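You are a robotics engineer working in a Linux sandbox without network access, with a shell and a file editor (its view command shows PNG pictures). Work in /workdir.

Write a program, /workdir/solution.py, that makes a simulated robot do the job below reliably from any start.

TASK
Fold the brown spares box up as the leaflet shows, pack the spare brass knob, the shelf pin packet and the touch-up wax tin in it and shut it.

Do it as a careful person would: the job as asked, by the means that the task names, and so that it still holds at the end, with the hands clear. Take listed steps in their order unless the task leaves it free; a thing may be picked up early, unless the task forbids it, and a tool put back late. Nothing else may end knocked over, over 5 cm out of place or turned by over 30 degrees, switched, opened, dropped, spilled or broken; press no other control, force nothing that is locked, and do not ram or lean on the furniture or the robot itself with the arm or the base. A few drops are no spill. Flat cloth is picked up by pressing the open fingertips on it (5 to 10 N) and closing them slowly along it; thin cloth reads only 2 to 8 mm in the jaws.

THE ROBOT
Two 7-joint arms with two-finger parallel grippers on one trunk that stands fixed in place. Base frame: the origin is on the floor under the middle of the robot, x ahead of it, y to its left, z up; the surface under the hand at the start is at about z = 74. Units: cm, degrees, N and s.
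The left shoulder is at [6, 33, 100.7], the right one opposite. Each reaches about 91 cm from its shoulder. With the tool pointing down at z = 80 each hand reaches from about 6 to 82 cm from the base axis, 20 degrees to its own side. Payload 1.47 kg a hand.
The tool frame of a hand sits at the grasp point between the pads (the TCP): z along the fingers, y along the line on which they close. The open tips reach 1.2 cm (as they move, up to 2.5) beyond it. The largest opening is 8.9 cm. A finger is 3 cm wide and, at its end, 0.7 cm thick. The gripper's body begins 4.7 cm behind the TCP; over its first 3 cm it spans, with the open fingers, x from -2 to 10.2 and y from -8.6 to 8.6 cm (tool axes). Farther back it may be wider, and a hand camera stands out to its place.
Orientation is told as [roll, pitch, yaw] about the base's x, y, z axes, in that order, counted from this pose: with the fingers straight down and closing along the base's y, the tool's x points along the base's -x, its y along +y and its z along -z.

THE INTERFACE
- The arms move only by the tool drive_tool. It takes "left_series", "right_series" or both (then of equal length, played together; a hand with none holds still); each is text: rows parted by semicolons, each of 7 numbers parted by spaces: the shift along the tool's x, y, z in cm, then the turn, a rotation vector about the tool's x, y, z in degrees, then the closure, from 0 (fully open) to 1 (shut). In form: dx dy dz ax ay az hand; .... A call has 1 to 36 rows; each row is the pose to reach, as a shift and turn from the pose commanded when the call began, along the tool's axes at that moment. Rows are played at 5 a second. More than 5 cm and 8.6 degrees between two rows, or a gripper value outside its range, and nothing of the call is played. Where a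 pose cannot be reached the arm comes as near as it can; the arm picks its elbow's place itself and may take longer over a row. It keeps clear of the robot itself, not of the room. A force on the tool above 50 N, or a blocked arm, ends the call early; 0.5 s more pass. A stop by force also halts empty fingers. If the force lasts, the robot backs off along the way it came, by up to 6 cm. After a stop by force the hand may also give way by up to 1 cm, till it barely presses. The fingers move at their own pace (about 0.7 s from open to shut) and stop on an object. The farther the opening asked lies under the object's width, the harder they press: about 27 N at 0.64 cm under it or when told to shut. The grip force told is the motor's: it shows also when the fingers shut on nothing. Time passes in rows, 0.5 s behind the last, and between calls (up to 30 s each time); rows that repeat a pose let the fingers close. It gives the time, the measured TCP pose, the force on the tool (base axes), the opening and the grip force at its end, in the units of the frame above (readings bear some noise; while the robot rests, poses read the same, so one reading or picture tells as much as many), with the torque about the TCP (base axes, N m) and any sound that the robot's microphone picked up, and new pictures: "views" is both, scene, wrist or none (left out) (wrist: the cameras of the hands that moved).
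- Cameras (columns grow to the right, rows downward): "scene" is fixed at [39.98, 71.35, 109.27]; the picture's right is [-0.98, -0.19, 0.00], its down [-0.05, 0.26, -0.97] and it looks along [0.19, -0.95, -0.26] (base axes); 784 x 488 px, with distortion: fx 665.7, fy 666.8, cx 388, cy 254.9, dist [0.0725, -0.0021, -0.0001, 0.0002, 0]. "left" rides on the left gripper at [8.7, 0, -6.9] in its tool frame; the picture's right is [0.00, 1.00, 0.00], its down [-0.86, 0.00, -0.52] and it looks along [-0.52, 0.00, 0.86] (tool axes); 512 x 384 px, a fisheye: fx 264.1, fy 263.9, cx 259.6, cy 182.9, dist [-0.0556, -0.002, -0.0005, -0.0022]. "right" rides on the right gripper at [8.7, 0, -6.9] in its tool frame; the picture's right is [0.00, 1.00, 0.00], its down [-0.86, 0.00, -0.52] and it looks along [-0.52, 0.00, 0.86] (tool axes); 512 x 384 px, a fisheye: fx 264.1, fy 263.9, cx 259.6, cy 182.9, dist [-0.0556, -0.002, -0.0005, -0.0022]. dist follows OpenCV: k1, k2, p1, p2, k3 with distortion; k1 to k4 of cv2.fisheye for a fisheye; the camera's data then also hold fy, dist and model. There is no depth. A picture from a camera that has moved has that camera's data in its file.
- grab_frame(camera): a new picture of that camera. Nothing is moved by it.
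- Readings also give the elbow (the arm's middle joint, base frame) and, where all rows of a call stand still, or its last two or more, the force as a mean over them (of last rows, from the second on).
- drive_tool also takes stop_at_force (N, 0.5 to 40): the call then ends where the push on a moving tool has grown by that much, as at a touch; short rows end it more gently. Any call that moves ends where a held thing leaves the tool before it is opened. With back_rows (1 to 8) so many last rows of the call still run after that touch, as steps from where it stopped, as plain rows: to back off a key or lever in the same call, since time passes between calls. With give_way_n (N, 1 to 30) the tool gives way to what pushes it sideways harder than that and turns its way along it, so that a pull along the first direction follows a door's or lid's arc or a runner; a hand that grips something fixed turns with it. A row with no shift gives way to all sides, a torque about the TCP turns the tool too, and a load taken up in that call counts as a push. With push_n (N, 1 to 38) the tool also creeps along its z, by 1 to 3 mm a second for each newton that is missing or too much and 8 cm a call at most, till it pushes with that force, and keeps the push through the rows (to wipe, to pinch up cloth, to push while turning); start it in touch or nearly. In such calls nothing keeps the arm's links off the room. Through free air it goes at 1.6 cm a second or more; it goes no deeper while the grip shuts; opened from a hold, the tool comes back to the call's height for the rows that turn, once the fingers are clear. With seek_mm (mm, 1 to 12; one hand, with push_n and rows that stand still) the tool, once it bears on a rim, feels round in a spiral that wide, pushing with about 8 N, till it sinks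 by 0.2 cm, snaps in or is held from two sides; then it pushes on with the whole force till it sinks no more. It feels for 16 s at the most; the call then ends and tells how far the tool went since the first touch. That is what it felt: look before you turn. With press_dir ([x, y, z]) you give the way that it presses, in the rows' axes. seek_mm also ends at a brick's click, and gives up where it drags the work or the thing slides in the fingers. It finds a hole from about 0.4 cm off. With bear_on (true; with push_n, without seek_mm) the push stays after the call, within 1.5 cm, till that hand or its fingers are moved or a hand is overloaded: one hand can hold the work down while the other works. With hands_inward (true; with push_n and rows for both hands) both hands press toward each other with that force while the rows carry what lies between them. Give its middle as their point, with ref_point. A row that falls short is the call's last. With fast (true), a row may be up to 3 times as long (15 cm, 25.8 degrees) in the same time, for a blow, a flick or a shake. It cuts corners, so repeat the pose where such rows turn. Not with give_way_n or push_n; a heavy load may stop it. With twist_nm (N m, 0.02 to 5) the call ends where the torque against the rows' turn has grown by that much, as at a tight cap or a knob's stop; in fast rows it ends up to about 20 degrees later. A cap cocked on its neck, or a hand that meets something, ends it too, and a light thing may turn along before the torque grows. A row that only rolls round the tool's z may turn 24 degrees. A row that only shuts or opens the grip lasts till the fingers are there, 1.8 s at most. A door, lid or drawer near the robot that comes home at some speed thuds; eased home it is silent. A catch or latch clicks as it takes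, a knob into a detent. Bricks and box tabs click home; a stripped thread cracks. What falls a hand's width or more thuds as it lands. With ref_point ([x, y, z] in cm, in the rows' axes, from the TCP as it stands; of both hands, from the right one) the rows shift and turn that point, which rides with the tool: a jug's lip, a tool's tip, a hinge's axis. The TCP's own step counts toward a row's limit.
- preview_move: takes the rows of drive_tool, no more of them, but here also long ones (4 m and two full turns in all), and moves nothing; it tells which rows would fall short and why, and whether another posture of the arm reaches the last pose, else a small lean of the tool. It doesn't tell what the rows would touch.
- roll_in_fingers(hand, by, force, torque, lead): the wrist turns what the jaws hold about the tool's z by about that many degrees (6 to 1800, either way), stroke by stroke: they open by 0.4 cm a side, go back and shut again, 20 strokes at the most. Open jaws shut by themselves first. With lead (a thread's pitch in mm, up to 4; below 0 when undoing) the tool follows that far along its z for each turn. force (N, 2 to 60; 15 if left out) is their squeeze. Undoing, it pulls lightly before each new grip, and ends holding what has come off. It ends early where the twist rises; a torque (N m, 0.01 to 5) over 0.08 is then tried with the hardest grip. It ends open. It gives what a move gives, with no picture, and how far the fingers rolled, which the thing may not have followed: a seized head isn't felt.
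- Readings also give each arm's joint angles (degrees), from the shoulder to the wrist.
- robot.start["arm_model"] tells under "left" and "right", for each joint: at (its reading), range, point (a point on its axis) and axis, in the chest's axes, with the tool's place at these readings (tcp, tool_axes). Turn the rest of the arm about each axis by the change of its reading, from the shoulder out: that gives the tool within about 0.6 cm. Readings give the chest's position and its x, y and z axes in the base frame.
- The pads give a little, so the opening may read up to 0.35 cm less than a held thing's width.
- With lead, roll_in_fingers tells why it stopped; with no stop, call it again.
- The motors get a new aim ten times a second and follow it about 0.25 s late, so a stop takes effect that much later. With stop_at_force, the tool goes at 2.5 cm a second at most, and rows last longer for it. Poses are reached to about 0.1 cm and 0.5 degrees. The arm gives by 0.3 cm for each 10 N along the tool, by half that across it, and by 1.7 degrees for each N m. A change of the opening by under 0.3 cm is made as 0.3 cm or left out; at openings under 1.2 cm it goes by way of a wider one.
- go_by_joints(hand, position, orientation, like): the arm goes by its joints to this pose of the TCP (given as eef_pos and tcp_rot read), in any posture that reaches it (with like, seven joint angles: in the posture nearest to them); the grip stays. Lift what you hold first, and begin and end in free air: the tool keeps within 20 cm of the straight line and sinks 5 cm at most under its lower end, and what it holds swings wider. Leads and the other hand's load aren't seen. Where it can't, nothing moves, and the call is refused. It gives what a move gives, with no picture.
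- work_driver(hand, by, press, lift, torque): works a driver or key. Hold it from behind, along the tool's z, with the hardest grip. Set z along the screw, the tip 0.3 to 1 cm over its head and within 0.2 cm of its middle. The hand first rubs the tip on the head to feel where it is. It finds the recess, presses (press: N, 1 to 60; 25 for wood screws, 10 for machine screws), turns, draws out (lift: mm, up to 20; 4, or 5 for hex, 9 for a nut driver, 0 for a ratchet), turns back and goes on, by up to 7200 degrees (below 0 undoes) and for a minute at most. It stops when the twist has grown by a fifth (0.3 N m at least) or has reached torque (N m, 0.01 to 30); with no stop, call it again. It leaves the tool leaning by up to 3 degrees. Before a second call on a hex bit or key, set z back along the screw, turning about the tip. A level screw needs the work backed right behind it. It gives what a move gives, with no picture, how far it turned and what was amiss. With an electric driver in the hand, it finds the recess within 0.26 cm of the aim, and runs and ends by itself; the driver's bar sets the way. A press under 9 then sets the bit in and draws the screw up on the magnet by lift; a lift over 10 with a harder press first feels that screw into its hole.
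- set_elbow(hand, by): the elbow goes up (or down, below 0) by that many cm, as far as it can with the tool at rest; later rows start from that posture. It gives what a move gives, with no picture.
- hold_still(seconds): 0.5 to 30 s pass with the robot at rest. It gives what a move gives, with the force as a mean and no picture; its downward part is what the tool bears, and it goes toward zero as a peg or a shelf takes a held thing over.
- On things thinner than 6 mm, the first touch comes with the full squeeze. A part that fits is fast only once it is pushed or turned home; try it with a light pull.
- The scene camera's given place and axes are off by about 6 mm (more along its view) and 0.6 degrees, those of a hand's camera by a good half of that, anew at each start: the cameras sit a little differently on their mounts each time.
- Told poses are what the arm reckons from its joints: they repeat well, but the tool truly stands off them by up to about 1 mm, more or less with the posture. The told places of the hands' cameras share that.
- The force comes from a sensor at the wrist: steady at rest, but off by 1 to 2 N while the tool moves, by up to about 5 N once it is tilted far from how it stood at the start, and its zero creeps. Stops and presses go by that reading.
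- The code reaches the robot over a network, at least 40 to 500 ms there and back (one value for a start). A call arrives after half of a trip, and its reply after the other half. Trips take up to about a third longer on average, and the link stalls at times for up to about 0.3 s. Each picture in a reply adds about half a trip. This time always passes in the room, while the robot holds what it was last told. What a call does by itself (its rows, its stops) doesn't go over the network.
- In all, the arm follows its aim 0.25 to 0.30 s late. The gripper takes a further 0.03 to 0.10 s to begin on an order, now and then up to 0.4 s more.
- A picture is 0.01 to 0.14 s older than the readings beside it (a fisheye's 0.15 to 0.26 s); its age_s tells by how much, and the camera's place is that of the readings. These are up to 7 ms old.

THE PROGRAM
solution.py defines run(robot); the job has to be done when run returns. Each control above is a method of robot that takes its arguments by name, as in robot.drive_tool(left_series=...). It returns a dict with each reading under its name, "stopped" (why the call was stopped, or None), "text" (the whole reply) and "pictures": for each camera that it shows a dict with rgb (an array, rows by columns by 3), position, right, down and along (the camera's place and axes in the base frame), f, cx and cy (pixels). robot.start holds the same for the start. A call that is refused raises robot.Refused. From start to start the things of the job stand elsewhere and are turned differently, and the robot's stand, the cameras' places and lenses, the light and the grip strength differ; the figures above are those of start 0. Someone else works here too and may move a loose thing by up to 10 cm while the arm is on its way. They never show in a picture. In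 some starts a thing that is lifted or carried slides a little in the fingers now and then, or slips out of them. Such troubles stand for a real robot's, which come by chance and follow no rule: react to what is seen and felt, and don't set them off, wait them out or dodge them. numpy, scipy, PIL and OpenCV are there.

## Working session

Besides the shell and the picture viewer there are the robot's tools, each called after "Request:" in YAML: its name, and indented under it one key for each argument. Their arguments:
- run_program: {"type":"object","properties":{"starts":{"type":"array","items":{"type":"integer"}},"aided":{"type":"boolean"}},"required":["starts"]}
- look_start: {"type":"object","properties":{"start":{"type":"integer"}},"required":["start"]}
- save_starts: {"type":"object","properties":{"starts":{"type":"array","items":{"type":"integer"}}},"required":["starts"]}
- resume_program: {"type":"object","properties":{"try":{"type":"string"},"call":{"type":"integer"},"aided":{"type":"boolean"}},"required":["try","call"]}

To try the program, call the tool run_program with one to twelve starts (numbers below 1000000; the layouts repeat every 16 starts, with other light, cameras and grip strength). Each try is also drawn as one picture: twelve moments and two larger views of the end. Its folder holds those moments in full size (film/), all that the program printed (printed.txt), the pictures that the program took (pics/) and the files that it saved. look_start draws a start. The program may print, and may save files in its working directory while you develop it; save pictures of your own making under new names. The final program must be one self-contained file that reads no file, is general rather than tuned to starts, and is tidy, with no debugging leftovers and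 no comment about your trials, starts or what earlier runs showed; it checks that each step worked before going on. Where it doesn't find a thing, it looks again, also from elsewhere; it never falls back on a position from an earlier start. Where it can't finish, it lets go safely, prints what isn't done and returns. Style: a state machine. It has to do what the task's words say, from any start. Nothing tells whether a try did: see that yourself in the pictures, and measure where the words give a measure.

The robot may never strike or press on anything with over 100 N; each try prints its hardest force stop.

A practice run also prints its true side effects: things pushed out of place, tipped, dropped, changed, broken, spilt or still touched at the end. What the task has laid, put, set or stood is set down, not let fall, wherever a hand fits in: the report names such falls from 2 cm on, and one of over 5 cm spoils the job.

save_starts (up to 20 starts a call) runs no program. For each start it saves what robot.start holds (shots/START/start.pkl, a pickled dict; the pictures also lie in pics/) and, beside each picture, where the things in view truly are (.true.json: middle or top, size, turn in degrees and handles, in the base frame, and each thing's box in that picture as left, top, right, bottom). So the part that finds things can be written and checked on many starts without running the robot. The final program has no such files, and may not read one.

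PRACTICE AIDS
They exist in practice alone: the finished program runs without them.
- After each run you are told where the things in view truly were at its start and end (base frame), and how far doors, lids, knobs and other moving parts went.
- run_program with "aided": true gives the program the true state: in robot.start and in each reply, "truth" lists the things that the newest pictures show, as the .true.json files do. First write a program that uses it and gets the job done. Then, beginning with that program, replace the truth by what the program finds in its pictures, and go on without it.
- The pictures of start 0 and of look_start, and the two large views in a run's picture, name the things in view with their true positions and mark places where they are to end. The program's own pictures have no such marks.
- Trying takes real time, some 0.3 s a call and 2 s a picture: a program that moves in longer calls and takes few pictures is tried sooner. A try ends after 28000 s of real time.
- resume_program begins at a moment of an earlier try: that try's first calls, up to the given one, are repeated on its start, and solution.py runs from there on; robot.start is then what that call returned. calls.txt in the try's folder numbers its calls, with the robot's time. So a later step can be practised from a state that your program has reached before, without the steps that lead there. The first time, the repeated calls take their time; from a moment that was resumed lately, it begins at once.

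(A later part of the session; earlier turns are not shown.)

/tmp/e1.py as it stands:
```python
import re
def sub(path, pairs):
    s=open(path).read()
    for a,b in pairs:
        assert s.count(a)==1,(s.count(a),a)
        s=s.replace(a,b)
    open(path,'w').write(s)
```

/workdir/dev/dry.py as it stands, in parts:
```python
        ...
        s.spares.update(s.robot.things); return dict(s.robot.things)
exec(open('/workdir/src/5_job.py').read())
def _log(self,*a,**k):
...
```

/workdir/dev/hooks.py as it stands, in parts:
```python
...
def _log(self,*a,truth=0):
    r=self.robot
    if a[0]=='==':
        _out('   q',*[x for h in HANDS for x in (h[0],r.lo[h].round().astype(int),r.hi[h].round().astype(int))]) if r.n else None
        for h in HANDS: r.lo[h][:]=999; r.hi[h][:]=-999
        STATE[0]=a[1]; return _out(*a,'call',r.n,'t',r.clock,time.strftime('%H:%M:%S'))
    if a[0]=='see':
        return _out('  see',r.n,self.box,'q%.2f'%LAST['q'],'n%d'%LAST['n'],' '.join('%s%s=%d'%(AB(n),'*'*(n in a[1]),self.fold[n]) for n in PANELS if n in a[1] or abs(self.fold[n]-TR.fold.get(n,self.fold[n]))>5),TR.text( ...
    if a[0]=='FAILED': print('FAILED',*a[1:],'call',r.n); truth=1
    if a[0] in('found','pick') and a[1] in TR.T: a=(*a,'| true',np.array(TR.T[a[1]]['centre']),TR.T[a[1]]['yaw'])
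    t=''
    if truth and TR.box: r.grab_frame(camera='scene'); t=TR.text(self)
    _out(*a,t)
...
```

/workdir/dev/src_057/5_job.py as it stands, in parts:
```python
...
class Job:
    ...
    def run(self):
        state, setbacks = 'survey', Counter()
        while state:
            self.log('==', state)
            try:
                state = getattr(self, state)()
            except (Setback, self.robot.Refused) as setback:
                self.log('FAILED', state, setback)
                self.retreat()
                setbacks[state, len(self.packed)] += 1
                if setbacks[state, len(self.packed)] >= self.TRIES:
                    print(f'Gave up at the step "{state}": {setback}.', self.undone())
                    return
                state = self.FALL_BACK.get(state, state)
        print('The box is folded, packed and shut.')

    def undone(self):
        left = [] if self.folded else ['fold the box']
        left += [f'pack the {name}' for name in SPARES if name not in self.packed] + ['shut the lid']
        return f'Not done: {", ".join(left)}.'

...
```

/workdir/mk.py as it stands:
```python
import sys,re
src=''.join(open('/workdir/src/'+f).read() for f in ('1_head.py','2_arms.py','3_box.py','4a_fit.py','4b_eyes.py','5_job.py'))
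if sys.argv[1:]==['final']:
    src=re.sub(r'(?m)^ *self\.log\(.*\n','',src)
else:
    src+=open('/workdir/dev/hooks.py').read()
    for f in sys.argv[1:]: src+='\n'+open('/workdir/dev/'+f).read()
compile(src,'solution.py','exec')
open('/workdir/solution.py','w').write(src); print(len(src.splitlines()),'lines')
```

```bash
cd /workdir && python - <<'EOF'
exec(open('/tmp/e1.py').read())
sub('src/5_job.py',[
("""                self.log('FAILED', state, setback)
""","""                self.log('FAILED', state, setback)
                print(f'Setback at the step "{state}": {setback}.')
"""),
("""print(f'Gave up at the step "{state}": {setback}.', self.undone())""","""print('Gave up.', self.undone())"""),
])
EOF
sed -i "s/if a\[0\]=='FAILED': print('FAILED',\*a\[1:\],'call',r.n); truth=1/if a[0]=='FAILED': truth=1/" dev/hooks.py
python mk.py final && awk 'length>120{print FILENAME": "FNR": "length}' solution.py; python -m pyflakes solution.py 2>&1 | head; grep -n "log\b\|truth\|open(" solution.py; sed -n 296,318p src/5_job.py
```

```text
1638 lines
python3.13: No module named pyflakes
378:        red, green, blue = np.log(cv2.GaussianBlur(self.rgb.astype(np.float32), (0, 0), 0.8) + 12).transpose(2, 0, 1)
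            self.will_bend(dict.fromkeys(SIDES, 18), dict.fromkeys(SIDES, 0))
            if all(map(lift, (24, 31, 39))):
                self.arms.wait(3)
        else:
            lift(0)
        self.arms.work(at(SIDE_EDGE + 0.6, 2.2 if bending else 0.2), step=0.35)
        self.arms.travel(at(SIDE_EDGE + 1, 13))

    def look_from_left(self):
        self.move('left', self.box.pose([0, -6, 13], attitude(90, 20), OPEN))
        self.see()

    def fold_sides(self):
        """Bends each side wall well past upright, so that it springs back to about upright."""
        self.hold('right', 10, attitude(-30, -25))
        self.look_from_left()
        for sx in (NEAR, FAR):
            if self.fold[side_name(sx)] < 70:
                self.bend_side(sx)
                self.look_from_left()
                self.expect(side_name(sx), 70)
        return 'fold_front_ears'
```

```bash
cd /workdir && cat > dev/unused.py <<'EOF'
import ast,re
src=open('/workdir/solution.py').read(); t=ast.parse(src)
names=[n.name for n in ast.walk(t) if isinstance(n,(ast.FunctionDef,ast.ClassDef))]
for n in t.body:
    if isinstance(n,ast.Assign): names+=[x.id for tg in n.targets for x in ast.walk(tg) if isinstance(x,ast.Name)]
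print('once only:',[n for n in set(names) if len(re.findall(r'\b'+n+r'\b',src))<2])
for f in ast.walk(t):
    if isinstance(f,ast.FunctionDef):
        st={x.id for x in ast.walk(f) if isinstance(x,ast.Name) and isinstance(x.ctx,ast.Store)}|{a.arg for a in f.args.args}
        ld={x.id for x in ast.walk(f) if isinstance(x,ast.Name) and isinstance(x.ctx,ast.Load)}
        if st-ld-{'_','self'}: print(f.name,st-ld-{'_','self'})
attrs=set(re.findall(r'self\.(\w+)',src)); print('attrs once:',[a for a in attrs if len(re.findall(r'\b'+a+r'\b',src))<2])
for i in t.body:
    if isinstance(i,(ast.Import,ast.ImportFrom)):
        for a in i.names:
            n=a.asname or a.name
            if len(re.findall(r'\b'+n+r'\b',src))<2: print('import',n)
EOF
python dev/unused.py
```

```text
once only: []
search {'score'}
attrs once: []
```

Request:
run_program:
  starts: [100,101,102,103,104,105,106,107,108,109,110,111]

```text
start 100: the program ran to its end; ended at 659 s after 339 calls; force stops 0; side effects: none; picture: runs/059_start100/film.png
truly, at the start (base frame, cm): brown spares box middle [59.5, -12.4, 74.1], turned -144.0 degrees; spare brass knob middle [64.6, 25.1, 75.8], turned 132.0 degrees; brown spares box inside top [59.6, -12.5, 74.3], turned -144.0 degrees; shelf pin packet middle [58.8, 19.9, 75.3], turned 138.0 degrees; touch-up wax tin middle [53.0, 14.7, 75.3], turned 132.0 degrees; brown spares box right front ear middle [45.3, -10.6, 74.1], turned to -0.0 degrees (shut 90.0, open 0.0); brown spares box right side middle [50.9, -18.5, 74.1], turned to -0.0 degrees (shut 90.0, open 0.0); brown spares box right back ear middle [56.5, -26.2, 74.1], turned to 0.0 degrees (shut 90.0, open 0.0); brown spares box front wall middle [53.9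, -4.6, 74.1], turned to -0.0 degrees (shut 90.0, open 0.0); brown spares box wall top middle [52.3, -2.4, 74.1], turned to -0.0 degrees (shut 90.0, open 0.0); spares dish middle [58.8, 19.9, 74.7], turned 132.0 degrees; brown spares box inner wall middle [50.7, -0.2, 74.1], turned to 0.0 degrees (shut 90.0, open 0.0); brown spares box back wall middle [65.1, -20.1, 74.1], turned to -0.0 degrees (shut 90.0, open 0.0); brown spares box right lid wing middle [62.8, -33.3, 74.1], turned to 0.0 degrees (shut 90.0, open 0.0); brown spares box left front ear middle [62.4, 1.7, 74.1], turned to -0.0 degrees (shut 90.0, open 0.0); brown spares box left side middle [68.1, -6.2, 74.1], turned to -0.0 degrees (shut 90.0, open 0.0)
truly, at the end (base frame, cm): brown spares box middle [50.1, -13.4, 74.1], turned -178.0 degrees; brown spares box inside top [50.1, -13.6, 74.3], turned -178.0 degrees; brown spares box wall top middle [49.8, -6.6, 79.0], turned to 85.2 degrees (shut 90.0, open 0.0); brown spares box front wall middle [49.8, -6.2, 76.6], turned to 89.5 degrees (shut 90.0, open 0.0); brown spares box inner wall middle [49.8, -6.9, 76.6], turned to 95.2 degrees (shut 90.0, open 0.0); brown spares box lid flap middle [49.9, -7.3, 77.0], turned to 88.2 degrees (shut 90.0, open 0.0); spares dish middle [58.8, 19.9, 74.7], turned 132.0 degrees; brown spares box lid middle [50.1, -14.0, 79.0], turned to 90.5 degrees (shut 90.0, open 0.0); brown spares box left lid wing middle [57.9, -13.3, 77.2], turned to 87.8 degrees (shut 90.0, open 0.0); brown spares box right lid wing middle [42.4, -14.0, 77.2], turned to 87.8 degrees (shut 90.0, open 0.0); brown spares box left side middle [58.3, -13.1, 76.6], turned to 89.9 degrees (shut 90.0, open 0.0); brown spares box right side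 middle [42.0, -13.8, 76.6], turned to 90.0 degrees (shut 90.0, open 0.0); brown spares box back wall middle [50.4, -20.6, 76.6], turned to 89.4 degrees (shut 90.0, open 0.0); spares box leaflet middle [89.8, -10.3, 87.3], turned -81.0 degrees
truly, parts that move: brown spares box right front ear turns from 90 (shut) to 0 (open) degrees: -0 at the start, -12.4 to 147 on the way, 89.6 at the end; brown spares box right side turns from 90 (shut) to 0 (open) degrees: -0 at the start, -0.1 to 142.4 on the way, 90 at the end; brown spares box right back ear turns from 90 (shut) to 0 (open) degrees: 0 at the start, -12.6 to 151.6 on the way, 89.6 at the end; brown spares box front wall turns from 90 (shut) to 0 (open) degrees: -0 at the start, -0 to 93.5 on the way, 89.5 at the end; brown spares box wall top turns from 90 (shut) to 0 (open) degrees: -0 at the start, -0 to 98 on the way, 85.2 at the end; brown spares box inner wall turns from 90 (shut) to 0 (open) degrees: 0 at the start, 0 to 103.5 on the way, 95.2 at the end; brown spares box back wall turns from 90 (shut) to 0 (open) degrees: -0 at the start, -0.4 to 90.5 on the way, 89.4 at the end; brown spares box right lid wing turns from 90 (shut) to 0 (open) degrees: 0 at the start, 0 to 104.8 on the way, 87.8 at the end
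The box is folded, packed and shut.

start 101: the program ran to its end; ended at 710 s after 336 calls; force stops 0; side effects: none; picture: runs/059_start101/film.png
truly, at the start (base frame, cm): brown spares box middle [53.1, 1.3, 74.1], turned -151.0 degrees; spare brass knob middle [58.5, 37.2, 75.8], turned -162.0 degrees; brown spares box inside top [53.2, 1.2, 74.3], turned -151.0 degrees; shelf pin packet middle [60.9, 29.7, 75.3], turned -156.0 degrees; touch-up wax tin middle [63.3, 22.3, 75.3], turned -162.0 degrees; brown spares box right back ear middle [48.5, -12.1, 74.1], turned to 0.0 degrees (shut 90.0, open 0.0); brown spares box right side middle [43.9, -3.8, 74.1], turned to -0.0 degrees (shut 90.0, open 0.0); brown spares box back wall middle [57.8, -7.1, 74.1], turned to -0.0 degrees (shut 90.0, open 0.0); brown spares box right lid wing middle [53.9, -19.9, 74.1], turned to 0.0 degrees (shut 90.0, open 0.0); brown spares box right front ear middle [39.2, 4.8, 74.1], turned to -0.0 degrees (shut 90.0, open 0.0); brown spares box lid middle [62.1, -15.0, 74.1], turned to 0.0 degrees (shut 90.0, open 0.0); brown spares box front wall middle [48.5, 9.7, 74.1], turned to -0.0 degrees (shut 90.0, open 0.0); brown spares box wall top middle [47.2, 12.1, 74.1], turned to -0.0 degrees (shut 90.0, open 0.0); brown spares box left back ear middle [67.0, -2.0, 74.1], turned to 0.0 degrees (shut 90.0, open 0.0); brown spares box left side middle [62.4, 6.4, 74.1], turned to -0.0 degrees (shut 90.0, open 0.0); brown spares box inner wall middle [45.9, 14.5, 74.1], turned to 0.0 degrees (shut 90.0, open 0.0)
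truly, at the end (base frame, cm): brown spares box middle [50.6, -4.8, 74.1], turned -174.0 degrees; brown spares box inside top [50.6, -5.0, 74.3], turned -174.0 degrees; brown spares box wall top middle [49.9, 2.0, 79.0], turned to 86.3 degrees (shut 90.0, open 0.0); brown spares box front wall middle [49.9, 2.3, 76.6], turned to 89.4 degrees (shut 90.0, open 0.0); brown spares box inner wall middle [49.9, 1.6, 76.6], turned to 93.2 degrees (shut 90.0, open 0.0); brown spares box lid flap middle [50.0, 1.2, 77.0], turned to 88.4 degrees (shut 90.0, open 0.0); brown spares box lid middle [50.7, -5.4, 79.0], turned to 91.1 degrees (shut 90.0, open 0.0); spares dish middle [60.9, 29.7, 74.7], turned -162.0 degrees; brown spares box right lid wing middle [42.9, -6.0, 77.1], turned to 87.8 degrees (shut 90.0, open 0.0); brown spares box left lid wing middle [58.4, -4.3, 77.1], turned to 87.8 degrees (shut 90.0, open 0.0); brown spares box right side middle [42.5, -5.7, 76.6], turned to 90.0 degrees (shut 90.0, open 0.0); brown spares box left side middle [58.7, -4.0, 76.6], turned to 89.9 degrees (shut 90.0, open 0.0); brown spares box back wall middle [51.4, -12.0, 76.6], turned to 88.8 degrees (shut 90.0, open 0.0); spares box leaflet middle [85.0, -10.4, 87.3], turned -84.0 degrees
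truly, parts that move: brown spares box right back ear turns from 90 (shut) to 0 (open) degrees: 0 at the start, -11.6 to 150.5 on the way, 89.5 at the end; brown spares box right side turns from 90 (shut) to 0 (open) degrees: -0 at the start, -0 to 141.8 on the way, 90 at the end; brown spares box back wall turns from 90 (shut) to 0 (open) degrees: -0 at the start, -0.7 to 90.5 on the way, 88.8 at the end; brown spares box right lid wing turns from 90 (shut) to 0 (open) degrees: 0 at the start, 0 to 105.1 on the way, 87.8 at the end; brown spares box right front ear turns from 90 (shut) to 0 (open) degrees: -0 at the start, -11.3 to 147.4 on the way, 89.6 at the end; brown spares box lid turns from 90 (shut) to 0 (open) degrees: 0 at the start, -0.2 to 91.1 on the way, 91.1 at the end; brown spares box front wall turns from 90 (shut) to 0 (open) degrees: -0 at the start, -0 to 93.4 on the way, 89.4 at the end; brown spares box wall top turns from 90 (shut) to 0 (open) degrees: -0 at the start, -0 to 98 on the way, 86.3 at the end
The box is folded, packed and shut.

start 102: the program ran to its end; ended at 705 s after 336 calls; force stops 0; side effects: none; picture: runs/059_start102/film.png
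truly, at the start (base frame, cm): brown spares box middle [65.0, -4.3, 74.1], turned -178.0 degrees; spare brass knob middle [58.0, 19.7, 75.8], turned -7.0 degrees; brown spares box inside top [65.0, -4.5, 74.3], turned -178.0 degrees; shelf pin packet middle [58.9, 27.4, 75.3], turned -1.0 degrees; touch-up wax tin middle [59.9, 35.2, 75.3], turned -7.0 degrees; brown spares box right back ear middle [54.7, -14.1, 74.1], turned to 0.0 degrees (shut 90.0, open 0.0); brown spares box right side middle [54.4, -4.6, 74.1], turned to -0.0 degrees (shut 90.0, open 0.0); brown spares box right lid wing middle [56.0, -23.5, 74.1], turned to 0.0 degrees (shut 90.0, open 0.0); brown spares box right front ear middle [54.1, 5.2, 74.1], turned to -0.0 degrees (shut 90.0, open 0.0); brown spares box back wall middle [65.2, -13.9, 74.1], turned to -0.0 degrees (shut 90.0, open 0.0); brown spares box lid middle [65.5, -22.9, 74.1], turned to 0.0 degrees (shut 90.0, open 0.0); spares dish middle [58.9, 27.4, 74.7], turned -7.0 degrees; brown spares box front wall middle [64.7, 5.3, 74.1], turned to -0.0 degrees (shut 90.0, open 0.0); brown spares box lid flap middle [65.7, -31.5, 74.1], turned to 0.0 degrees (shut 90.0, open 0.0); brown spares box wall top middle [64.6, 8.0, 74.1], turned to -0.0 degrees (shut 90.0, open 0.0); brown spares box inner wall middle [64.5, 10.7, 74.1], turned to 0.0 degrees (shut 90.0, open 0.0)
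truly, at the end (base frame, cm): brown spares box middle [49.3, -6.4, 74.1], turned -173.0 degrees; brown spares box inside top [49.3, -6.6, 74.3], turned -173.0 degrees; brown spares box wall top middle [48.4, 0.4, 79.0], turned to 89.1 degrees (shut 90.0, open 0.0); brown spares box front wall middle [48.4, 0.7, 76.6], turned to 89.4 degrees (shut 90.0, open 0.0); brown spares box lid flap middle [48.5, -0.4, 77.0], turned to 88.7 degrees (shut 90.0, open 0.0); brown spares box lid middle [49.4, -7.0, 78.9], turned to 91.2 degrees (shut 90.0, open 0.0); spares dish middle [58.9, 27.4, 74.7], turned -7.0 degrees; brown spares box right lid wing middle [41.6, -7.7, 77.1], turned to 87.8 degrees (shut 90.0, open 0.0); brown spares box left lid wing middle [57.0, -5.7, 77.1], turned to 87.8 degrees (shut 90.0, open 0.0); brown spares box right side middle [41.2, -7.4, 76.6], turned to 90.0 degrees (shut 90.0, open 0.0); brown spares box left side middle [57.4, -5.4, 76.6], turned to 89.9 degrees (shut 90.0, open 0.0); brown spares box back wall middle [50.2, -13.5, 76.6], turned to 88.9 degrees (shut 90.0, open 0.0); spares box leaflet middle [88.2, -2.4, 87.3], turned -92.0 degrees
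truly, parts that move: brown spares box right back ear turns from 90 (shut) to 0 (open) degrees: 0 at the start, -11.7 to 151.3 on the way, 89.5 at the end; brown spares box right side turns from 90 (shut) to 0 (open) degrees: -0 at the start, -0.6 to 141.9 on the way, 90 at the end; brown spares box right lid wing turns from 90 (shut) to 0 (open) degrees: 0 at the start, 0 to 104.9 on the way, 87.8 at the end; brown spares box right front ear turns from 90 (shut) to 0 (open) degrees: -0 at the start, -11.4 to 148.1 on the way, 89.6 at the end; brown spares box back wall turns from 90 (shut) to 0 (open) degrees: -0 at the start, -0.7 to 90.5 on the way, 88.9 at the end; brown spares box lid turns from 90 (shut) to 0 (open) degrees: 0 at the start, -0.2 to 91.2 on the way, 91.2 at the end; brown spares box front wall turns from 90 (shut) to 0 (open) degrees: -0 at the start, -0.1 to 94.7 on the way, 89.4 at the end; brown spares box lid flap turns from 90 (shut) to 0 (open) degrees: 0 at the start, 0 to 112 on the way, 88.7 at the end
The box is folded, packed and shut.

start 103: the program ran to its end; ended at 751 s after 337 calls; force stops 0; side effects: none; picture: runs/059_start103/film.png
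truly, at the start (base frame, cm): brown spares box middle [64.2, -5.3, 74.1], turned -163.0 degrees; spare brass knob middle [76.0, 29.0, 75.8], turned 126.0 degrees; brown spares box inside top [64.3, -5.5, 74.3], turned -163.0 degrees; shelf pin packet middle [69.7, 24.4, 75.3], turned 132.0 degrees; touch-up wax tin middle [63.4, 19.8, 75.3], turned 126.0 degrees; spares dish middle [69.7, 24.4, 74.7], turned 126.0 degrees; brown spares box right side middle [54.1, -8.5, 74.1], turned to -0.0 degrees (shut 90.0, open 0.0); brown spares box inner wall middle [59.7, 9.0, 74.1], turned to 0.0 degrees (shut 90.0, open 0.0); brown spares box right back ear middle [57.0, -17.6, 74.1], turned to 0.0 degrees (shut 90.0, open 0.0); brown spares box right front ear middle [51.2, 0.8, 74.1], turned to -0.0 degrees (shut 90.0, open 0.0); brown spares box wall top middle [60.5, 6.4, 74.1], turned to -0.0 degrees (shut 90.0, open 0.0); brown spares box right lid wing middle [60.8, -26.2, 74.1], turned to 0.0 degrees (shut 90.0, open 0.0); brown spares box front wall middle [61.4, 3.8, 74.1], turned to -0.0 degrees (shut 90.0, open 0.0); brown spares box left front ear middle [71.4, 7.1, 74.1], turned to -0.0 degrees (shut 90.0, open 0.0); brown spares box back wall middle [67.1, -14.5, 74.1], turned to -0.0 degrees (shut 90.0, open 0.0); brown spares box lid middle [69.8, -23.1, 74.1], turned to 0.0 degrees (shut 90.0, open 0.0)
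truly, at the end (base frame, cm): brown spares box middle [51.3, -4.7, 74.1], turned -175.0 degrees; brown spares box inside top [51.4, -4.9, 74.3], turned -175.0 degrees; brown spares box wall top middle [50.7, 2.1, 79.0], turned to 85.2 degrees (shut 90.0, open 0.0); brown spares box front wall middle [50.7, 2.4, 76.6], turned to 89.4 degrees (shut 90.0, open 0.0); brown spares box inner wall middle [50.8, 1.7, 76.6], turned to 94.5 degrees (shut 90.0, open 0.0); brown spares box lid flap middle [50.8, 1.3, 77.0], turned to 87.9 degrees (shut 90.0, open 0.0); brown spares box lid middle [51.4, -5.3, 79.0], turned to 91.4 degrees (shut 90.0, open 0.0); brown spares box right lid wing middle [43.6, -5.7, 77.2], turned to 87.8 degrees (shut 90.0, open 0.0); brown spares box left side middle [59.5, -4.0, 76.6], turned to 89.9 degrees (shut 90.0, open 0.0); brown spares box right side middle [43.2, -5.5, 76.6], turned to 90.0 degrees (shut 90.0, open 0.0); spares dish middle [69.6, 24.6, 74.7], turned 125.0 degrees; brown spares box back wall middle [52.0, -11.9, 76.6], turned to 88.5 degrees (shut 90.0, open 0.0)
truly, parts that move: brown spares box right side turns from 90 (shut) to 0 (open) degrees: -0 at the start, -0.9 to 142.3 on the way, 90 at the end; brown spares box inner wall turns from 90 (shut) to 0 (open) degrees: 0 at the start, 0 to 107.8 on the way, 94.5 at the end; brown spares box right back ear turns from 90 (shut) to 0 (open) degrees: 0 at the start, -12.6 to 151.5 on the way, 89.5 at the end; brown spares box right front ear turns from 90 (shut) to 0 (open) degrees: -0 at the start, -12.3 to 147 on the way, 89.6 at the end; brown spares box wall top turns from 90 (shut) to 0 (open) degrees: -0 at the start, -0 to 98.1 on the way, 85.2 at the end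; brown spares box right lid wing turns from 90 (shut) to 0 (open) degrees: 0 at the start, 0 to 105.2 on the way, 87.8 at the end; brown spares box front wall turns from 90 (shut) to 0 (open) degrees: -0 at the start, -0 to 93.2 on the way, 89.4 at the end; brown spares box left front ear turns from 90 (shut) to 0 (open) degrees: -0 at the start, -9.3 to 148.9 on the way, 89.6 at the end
The box is folded, packed and shut.

start 104: the program ran to its end; ended at 669 s after 337 calls; force stops 0; side effects: none; picture: runs/059_start104/film.png
truly, at the start (base frame, cm): brown spares box middle [48.3, -14.8, 74.1], turned 169.0 degrees; spare brass knob middle [55.2, 18.6, 75.8], turned 115.0 degrees; brown spares box inside top [48.2, -14.9, 74.3], turned 169.0 degrees; shelf pin packet middle [48.1, 15.3, 75.3], turned 121.0 degrees; touch-up wax tin middle [41.1, 12.0, 75.3], turned 115.0 degrees; brown spares box back wall middle [46.4, -24.1, 74.1], turned to -0.0 degrees (shut 90.0, open 0.0); brown spares box right back ear middle [36.0, -22.0, 74.1], turned to 0.0 degrees (shut 90.0, open 0.0); brown spares box right side middle [37.9, -12.7, 74.1], turned to -0.0 degrees (shut 90.0, open 0.0); brown spares box lid middle [44.6, -33.0, 74.1], turned to 0.0 degrees (shut 90.0, open 0.0); brown spares box right lid wing middle [35.2, -31.4, 74.1], turned to 0.0 degrees (shut 90.0, open 0.0); brown spares box front wall middle [50.2, -5.4, 74.1], turned to -0.0 degrees (shut 90.0, open 0.0); brown spares box right front ear middle [39.9, -3.1, 74.1], turned to -0.0 degrees (shut 90.0, open 0.0); brown spares box left back ear middle [56.7, -26.2, 74.1], turned to 0.0 degrees (shut 90.0, open 0.0); brown spares box left side middle [58.6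, -16.8, 74.1], turned to -0.0 degrees (shut 90.0, open 0.0); spares dish middle [48.1, 15.3, 74.7], turned 115.0 degrees; brown spares box wall top middle [50.7, -2.7, 74.1], turned to -0.0 degrees (shut 90.0, open 0.0)
truly, at the end (base frame, cm): brown spares box middle [47.9, -13.5, 74.1], turned -175.0 degrees; brown spares box inside top [47.9, -13.7, 74.3], turned -175.0 degrees; brown spares box wall top middle [47.2, -6.7, 79.0], turned to 83.7 degrees (shut 90.0, open 0.0); spares dish middle [48.2, 15.3, 74.7], turned 115.0 degrees; brown spares box front wall middle [47.2, -6.4, 76.6], turned to 89.5 degrees (shut 90.0, open 0.0); brown spares box inner wall middle [47.3, -7.0, 76.7], turned to 96.8 degrees (shut 90.0, open 0.0); brown spares box lid flap middle [47.3, -7.4, 77.0], turned to 87.3 degrees (shut 90.0, open 0.0); brown spares box lid middle [47.9, -14.1, 79.0], turned to 91.2 degrees (shut 90.0, open 0.0); brown spares box right lid wing middle [40.1, -14.5, 77.2], turned to 87.7 degrees (shut 90.0, open 0.0); brown spares box left lid wing middle [55.6, -13.1, 77.2], turned to 87.7 degrees (shut 90.0, open 0.0); brown spares box right side middle [39.7, -14.3, 76.6], turned to 89.3 degrees (shut 90.0, open 0.0); brown spares box left side middle [56.0, -12.8, 76.6], turned to 89.3 degrees (shut 90.0, open 0.0); brown spares box back wall middle [48.5, -20.7, 76.6], turned to 88.6 degrees (shut 90.0, open 0.0); spares box leaflet middle [74.6, -30.5, 87.3], turned -94.0 degrees
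truly, parts that move: brown spares box back wall turns from 90 (shut) to 0 (open) degrees: -0 at the start, -0.5 to 90.5 on the way, 88.6 at the end; brown spares box right back ear turns from 90 (shut) to 0 (open) degrees: 0 at the start, -14.9 to 151.4 on the way, 89.5 at the end; brown spares box right side turns from 90 (shut) to 0 (open) degrees: -0 at the start, -0 to 143.5 on the way, 89.3 at the end; brown spares box lid turns from 90 (shut) to 0 (open) degrees: 0 at the start, -0.1 to 91.2 on the way, 91.2 at the end; brown spares box right lid wing turns from 90 (shut) to 0 (open) degrees: 0 at the start, 0 to 104.9 on the way, 87.7 at the end; brown spares box front wall turns from 90 (shut) to 0 (open) degrees: -0 at the start, -0 to 93.1 on the way, 89.5 at the end; brown spares box right front ear turns from 90 (shut) to 0 (open) degrees: -0 at the start, -14.6 to 145.4 on the way, 89.6 at the end; brown spares box left back ear turns from 90 (shut) to 0 (open) degrees: 0 at the start, -12.7 to 151.2 on the way, 89.5 at the end
The box is folded, packed and shut.

start 105: the program ran to its end; ended at 745 s after 366 calls; force stops 0; side effects: none; picture: runs/059_start105/film.png
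truly, at the start (base frame, cm): brown spares box middle [64.3, -5.3, 74.1], turned -174.0 degrees; spare brass knob middle [72.8, 30.0, 75.8], turned -114.0 degrees; brown spares box inside top [64.3, -5.4, 74.3], turned -174.0 degrees; shelf pin packet middle [80.0, 26.9, 75.3], turned -108.0 degrees; touch-up wax tin middle [87.1, 23.7, 75.3], turned -114.0 degrees; brown spares box right side middle [53.8, -6.4, 74.1], turned to -0.0 degrees (shut 90.0, open 0.0); brown spares box right back ear middle [54.8, -15.9, 74.1], turned to 0.0 degrees (shut 90.0, open 0.0); brown spares box right front ear middle [52.8, 3.3, 74.1], turned to -0.0 degrees (shut 90.0, open 0.0); brown spares box right lid wing middle [56.8, -25.1, 74.1], turned to 0.0 degrees (shut 90.0, open 0.0); brown spares box back wall middle [65.3, -14.8, 74.1], turned to -0.0 degrees (shut 90.0, open 0.0); brown spares box front wall middle [63.3, 4.3, 74.1], turned to -0.0 degrees (shut 90.0, open 0.0); brown spares box lid middle [66.3, -23.8, 74.1], turned to 0.0 degrees (shut 90.0, open 0.0); brown spares box wall top middle [63.0, 7.0, 74.1], turned to -0.0 degrees (shut 90.0, open 0.0); brown spares box inner wall middle [62.7, 9.7, 74.1], turned to 0.0 degrees (shut 90.0, open 0.0); brown spares box left side middle [74.8, -4.2, 74.1], turned to -0.0 degrees (shut 90.0, open 0.0); brown spares box left back ear middle [75.8, -13.6, 74.1], turned to 0.0 degrees (shut 90.0, open 0.0)
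truly, at the end (base frame, cm): brown spares box middle [56.9, -5.2, 74.1], turned 180.0 degrees; brown spares box inside top [56.9, -5.4, 74.3], turned 180.0 degrees; brown spares box wall top middle [56.9, 1.6, 79.0], turned to 85.4 degrees (shut 90.0, open 0.0); brown spares box front wall middle [56.9, 2.0, 76.6], turned to 89.5 degrees (shut 90.0, open 0.0); brown spares box inner wall middle [56.9, 1.3, 76.6], turned to 94.9 degrees (shut 90.0, open 0.0); brown spares box lid flap middle [56.9, 0.9, 77.0], turned to 88.0 degrees (shut 90.0, open 0.0); brown spares box lid middle [56.9, -5.8, 79.0], turned to 90.7 degrees (shut 90.0, open 0.0); brown spares box left lid wing middle [64.6, -5.5, 77.1], turned to 87.9 degrees (shut 90.0, open 0.0); brown spares box right lid wing middle [49.1, -5.4, 77.1], turned to 87.8 degrees (shut 90.0, open 0.0); brown spares box left side middle [65.0, -5.3, 76.6], turned to 90.3 degrees (shut 90.0, open 0.0); brown spares box right side middle [48.7, -5.2, 76.6], turned to 90.1 degrees (shut 90.0, open 0.0); spares dish middle [80.0, 26.9, 74.7], turned -114.0 degrees; brown spares box back wall middle [56.8, -12.4, 76.6], turned to 89.2 degrees (shut 90.0, open 0.0)
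truly, parts that move: brown spares box right side turns from 90 (shut) to 0 (open) degrees: -0 at the start, -1.1 to 141.2 on the way, 90.1 at the end; brown spares box right back ear turns from 90 (shut) to 0 (open) degrees: 0 at the start, -10.2 to 151 on the way, 89.5 at the end; brown spares box right front ear turns from 90 (shut) to 0 (open) degrees: -0 at the start, -9.9 to 147.8 on the way, 89.6 at the end; brown spares box right lid wing turns from 90 (shut) to 0 (open) degrees: 0 at the start, 0 to 104.9 on the way, 87.8 at the end; brown spares box back wall turns from 90 (shut) to 0 (open) degrees: -0 at the start, -0.7 to 90.5 on the way, 89.2 at the end; brown spares box front wall turns from 90 (shut) to 0 (open) degrees: -0 at the start, -0.1 to 93.4 on the way, 89.5 at the end; brown spares box lid turns from 90 (shut) to 0 (open) degrees: 0 at the start, 0 to 90.7 on the way, 90.7 at the end; brown spares box wall top turns from 90 (shut) to 0 (open) degrees: -0 at the start, -0 to 98.4 on the way, 85.4 at the end
The box is folded, packed and shut.

start 106: the program ran to its end; ended at 767 s after 338 calls; force stops 0; side effects: none; picture: runs/059_start106/film.png
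truly, at the start (base frame, cm): brown spares box middle [48.2, -5.3, 74.1], turned 150.0 degrees; spare brass knob middle [44.4, 35.4, 75.8], turned 177.0 degrees; brown spares box inside top [48.2, -5.4, 74.3], turned 150.0 degrees; shelf pin packet middle [44.0, 27.6, 75.3], turned -177.0 degrees; touch-up wax tin middle [43.6, 19.8, 75.3], turned 177.0 degrees; brown spares box back wall middle [43.4, -13.6, 74.1], turned to -0.0 degrees (shut 90.0, open 0.0); brown spares box right side middle [39.1, 0.0, 74.1], turned to -0.0 degrees (shut 90.0, open 0.0); brown spares box right back ear middle [34.3, -8.2, 74.1], turned to 0.0 degrees (shut 90.0, open 0.0); brown spares box left side middle [57.4, -10.6, 74.1], turned to -0.0 degrees (shut 90.0, open 0.0); brown spares box left back ear middle [52.6, -18.8, 74.1], turned to 0.0 degrees (shut 90.0, open 0.0); brown spares box front wall middle [53.0, 3.0, 74.1], turned to -0.0 degrees (shut 90.0, open 0.0); brown spares box lid middle [38.9, -21.4, 74.1], turned to -0.0 degrees (shut 90.0, open 0.0); brown spares box wall top middle [54.4, 5.4, 74.1], turned to -0.0 degrees (shut 90.0, open 0.0); brown spares box right front ear middle [44.0, 8.4, 74.1], turned to -0.0 degrees (shut 90.0, open 0.0); brown spares box right lid wing middle [30.5, -16.9, 74.1], turned to 0.0 degrees (shut 90.0, open 0.0); brown spares box left front ear middle [62.3, -2.1, 74.1], turned to -0.0 degrees (shut 90.0, open 0.0)
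truly, at the end (base frame, cm): brown spares box middle [50.8, -6.8, 74.1], turned -173.0 degrees; brown spares box inside top [50.8, -6.9, 74.3], turned -173.0 degrees; brown spares box wall top middle [49.9, 0.0, 79.0], turned to 84.0 degrees (shut 90.0, open 0.0); brown spares box front wall middle [49.9, 0.4, 76.6], turned to 89.4 degrees (shut 90.0, open 0.0); brown spares box inner wall middle [50.0, -0.3, 76.7], turned to 95.2 degrees (shut 90.0, open 0.0); brown spares box lid flap middle [50.0, -0.7, 77.0], turned to 88.2 degrees (shut 90.0, open 0.0); spares dish middle [44.0, 27.6, 74.7], turned 177.0 degrees; brown spares box lid middle [50.8, -7.4, 79.0], turned to 91.4 degrees (shut 90.0, open 0.0); brown spares box left lid wing middle [58.5, -6.1, 77.1], turned to 87.8 degrees (shut 90.0, open 0.0); brown spares box right lid wing middle [43.1, -8.0, 77.1], turned to 87.9 degrees (shut 90.0, open 0.0); brown spares box left side middle [58.8, -5.8, 76.6], turned to 90.0 degrees (shut 90.0, open 0.0); brown spares box right side middle [42.7, -7.8, 76.6], turned to 90.3 degrees (shut 90.0, open 0.0); brown spares box back wall middle [51.6, -13.9, 76.6], turned to 88.5 degrees (shut 90.0, open 0.0); spares box leaflet middle [85.2, -15.4, 87.3], turned -81.0 degrees
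truly, parts that move: brown spares box back wall turns from 90 (shut) to 0 (open) degrees: -0 at the start, -0.4 to 90.5 on the way, 88.5 at the end; brown spares box right side turns from 90 (shut) to 0 (open) degrees: -0 at the start, -0 to 142.1 on the way, 90.3 at the end; brown spares box right back ear turns from 90 (shut) to 0 (open) degrees: 0 at the start, -12.1 to 151 on the way, 89.5 at the end; brown spares box left side turns from 90 (shut) to 0 (open) degrees: -0 at the start, -0 to 141.3 on the way, 90 at the end; brown spares box left back ear turns from 90 (shut) to 0 (open) degrees: 0 at the start, -10.4 to 152.4 on the way, 89.5 at the end; brown spares box front wall turns from 90 (shut) to 0 (open) degrees: -0 at the start, -0 to 93.4 on the way, 89.4 at the end; brown spares box lid turns from 90 (shut) to 0 (open) degrees: -0 at the start, -0.2 to 91.4 on the way, 91.4 at the end; brown spares box wall top turns from 90 (shut) to 0 (open) degrees: -0 at the start, -0 to 97.6 on the way, 84 at the end
The box is folded, packed and shut.

start 107: the program ran to its end; ended at 654 s after 336 calls; force stops 0; side effects: none; picture: runs/059_start107/film.png
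truly, at the start (base frame, cm): brown spares box middle [52.0, -18.9, 74.1], turned -154.0 degrees; spare brass knob middle [62.2, 8.7, 75.8], turned 1.0 degrees; brown spares box inside top [52.1, -19.1, 74.3], turned -154.0 degrees; shelf pin packet middle [62.0, 16.5, 75.3], turned 7.0 degrees; touch-up wax tin middle [61.9, 24.3, 75.3], turned 1.0 degrees; brown spares box back wall middle [56.2, -27.5, 74.1], turned to -0.0 degrees (shut 90.0, open 0.0); brown spares box right back ear middle [46.7, -32.1, 74.1], turned to 0.0 degrees (shut 90.0, open 0.0); brown spares box lid middle [60.2, -35.6, 74.1], turned to 0.0 degrees (shut 90.0, open 0.0); brown spares box right side middle [42.5, -23.6, 74.1], turned to 0.0 degrees (shut 90.0, open 0.0); brown spares box left back ear middle [65.7, -22.8, 74.1], turned to 0.0 degrees (shut 90.0, open 0.0); brown spares box left side middle [61.5, -14.3, 74.1], turned to -0.0 degrees (shut 90.0, open 0.0); brown spares box right lid wing middle [51.8, -40.1, 74.1], turned to 0.0 degrees (shut 90.0, open 0.0); brown spares box left lid wing middle [68.9, -31.7, 74.1], turned to 0.0 degrees (shut 90.0, open 0.0); brown spares box front wall middle [47.8, -10.3, 74.1], turned to -0.0 degrees (shut 90.0, open 0.0); brown spares box right front ear middle [38.2, -14.8, 74.1], turned to -0.0 degrees (shut 90.0, open 0.0); brown spares box wall top middle [46.6, -7.9, 74.1], turned to -0.0 degrees (shut 90.0, open 0.0)
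truly, at the end (base frame, cm): brown spares box middle [50.8, -12.9, 74.1], turned -173.0 degrees; brown spares box inside top [50.8, -13.1, 74.3], turned -173.0 degrees; brown spares box wall top middle [50.0, -6.1, 79.0], turned to 86.3 degrees (shut 90.0, open 0.0); brown spares box front wall middle [49.9, -5.8, 76.6], turned to 89.4 degrees (shut 90.0, open 0.0); brown spares box inner wall middle [50.0, -6.4, 76.6], turned to 93.5 degrees (shut 90.0, open 0.0); brown spares box lid flap middle [50.1, -6.9, 77.0], turned to 87.1 degrees (shut 90.0, open 0.0); spares dish middle [62.0, 16.5, 74.7], turned 1.0 degrees; brown spares box lid middle [50.9, -13.5, 79.0], turned to 92.0 degrees (shut 90.0, open 0.0); brown spares box right lid wing middle [43.1, -14.2, 77.1], turned to 87.8 degrees (shut 90.0, open 0.0); brown spares box left lid wing middle [58.6, -12.3, 77.1], turned to 87.8 degrees (shut 90.0, open 0.0); brown spares box right side middle [42.7, -13.9, 76.6], turned to 90.0 degrees (shut 90.0, open 0.0); brown spares box left side middle [58.9, -11.9, 76.6], turned to 89.9 degrees (shut 90.0, open 0.0); brown spares box back wall middle [51.7, -20.1, 76.6], turned to 87.9 degrees (shut 90.0, open 0.0); brown spares box right back ear middle [46.2, -20.3, 76.5], turned to 89.5 degrees (shut 90.0, open 0.0); spares box leaflet middle [87.1, -27.5, 87.3], turned -95.0 degrees
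truly, parts that move: brown spares box back wall turns from 90 (shut) to 0 (open) degrees: -0 at the start, -0.6 to 90.5 on the way, 87.9 at the end; brown spares box right back ear turns from 90 (shut) to 0 (open) degrees: 0 at the start, -14.3 to 150.9 on the way, 89.5 at the end; brown spares box lid turns from 90 (shut) to 0 (open) degrees: 0 at the start, -0.2 to 92 on the way, 92 at the end; brown spares box right side turns from 90 (shut) to 0 (open) degrees: 0 at the start, 0 to 143.3 on the way, 90 at the end; brown spares box left back ear turns from 90 (shut) to 0 (open) degrees: 0 at the start, -12.5 to 152.9 on the way, 89.5 at the end; brown spares box left side turns from 90 (shut) to 0 (open) degrees: -0 at the start, -0 to 142.4 on the way, 89.9 at the end; brown spares box right lid wing turns from 90 (shut) to 0 (open) degrees: 0 at the start, 0 to 104.8 on the way, 87.8 at the end; brown spares box left lid wing turns from 90 (shut) to 0 (open) degrees: 0 at the start, 0 to 105 on the way, 87.8 at the end
The box is folded, packed and shut.

start 108: the program ran to its end; ended at 747 s after 336 calls; force stops 0; side effects: none; picture: runs/059_start108/film.png
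truly, at the start (base frame, cm): brown spares box middle [49.3, -12.8, 74.1], turned 156.0 degrees; spare brass knob middle [46.4, 11.5, 75.8], turned -58.0 degrees; brown spares box inside top [49.3, -13.0, 74.3], turned 156.0 degrees; shelf pin packet middle [53.1, 15.6, 75.3], turned -52.0 degrees; touch-up wax tin middle [59.7, 19.7, 75.3], turned -58.0 degrees; spares dish middle [53.1, 15.6, 74.7], turned -58.0 degrees; brown spares box left back ear middle [55.1, -25.8, 74.1], turned to 0.0 degrees (shut 90.0, open 0.0); brown spares box back wall middle [45.5, -21.6, 74.1], turned to -0.0 degrees (shut 90.0, open 0.0); brown spares box left side middle [59.0, -17.1, 74.1], turned to -0.0 degrees (shut 90.0, open 0.0); brown spares box left lid wing middle [50.4, -34.0, 74.1], turned to 0.0 degrees (shut 90.0, open 0.0); brown spares box lid middle [41.8, -29.9, 74.1], turned to 0.0 degrees (shut 90.0, open 0.0); brown spares box right back ear middle [35.9, -17.3, 74.1], turned to 0.0 degrees (shut 90.0, open 0.0); brown spares box right lid wing middle [33.0, -26.3, 74.1], turned to 0.0 degrees (shut 90.0, open 0.0); brown spares box right side middle [39.7, -8.5, 74.1], turned to -0.0 degrees (shut 90.0, open 0.0); brown spares box left front ear middle [62.9, -8.2, 74.1], turned to -0.0 degrees (shut 90.0, open 0.0); brown spares box front wall middle [53.2, -4.1, 74.1], turned to -0.0 degrees (shut 90.0, open 0.0)
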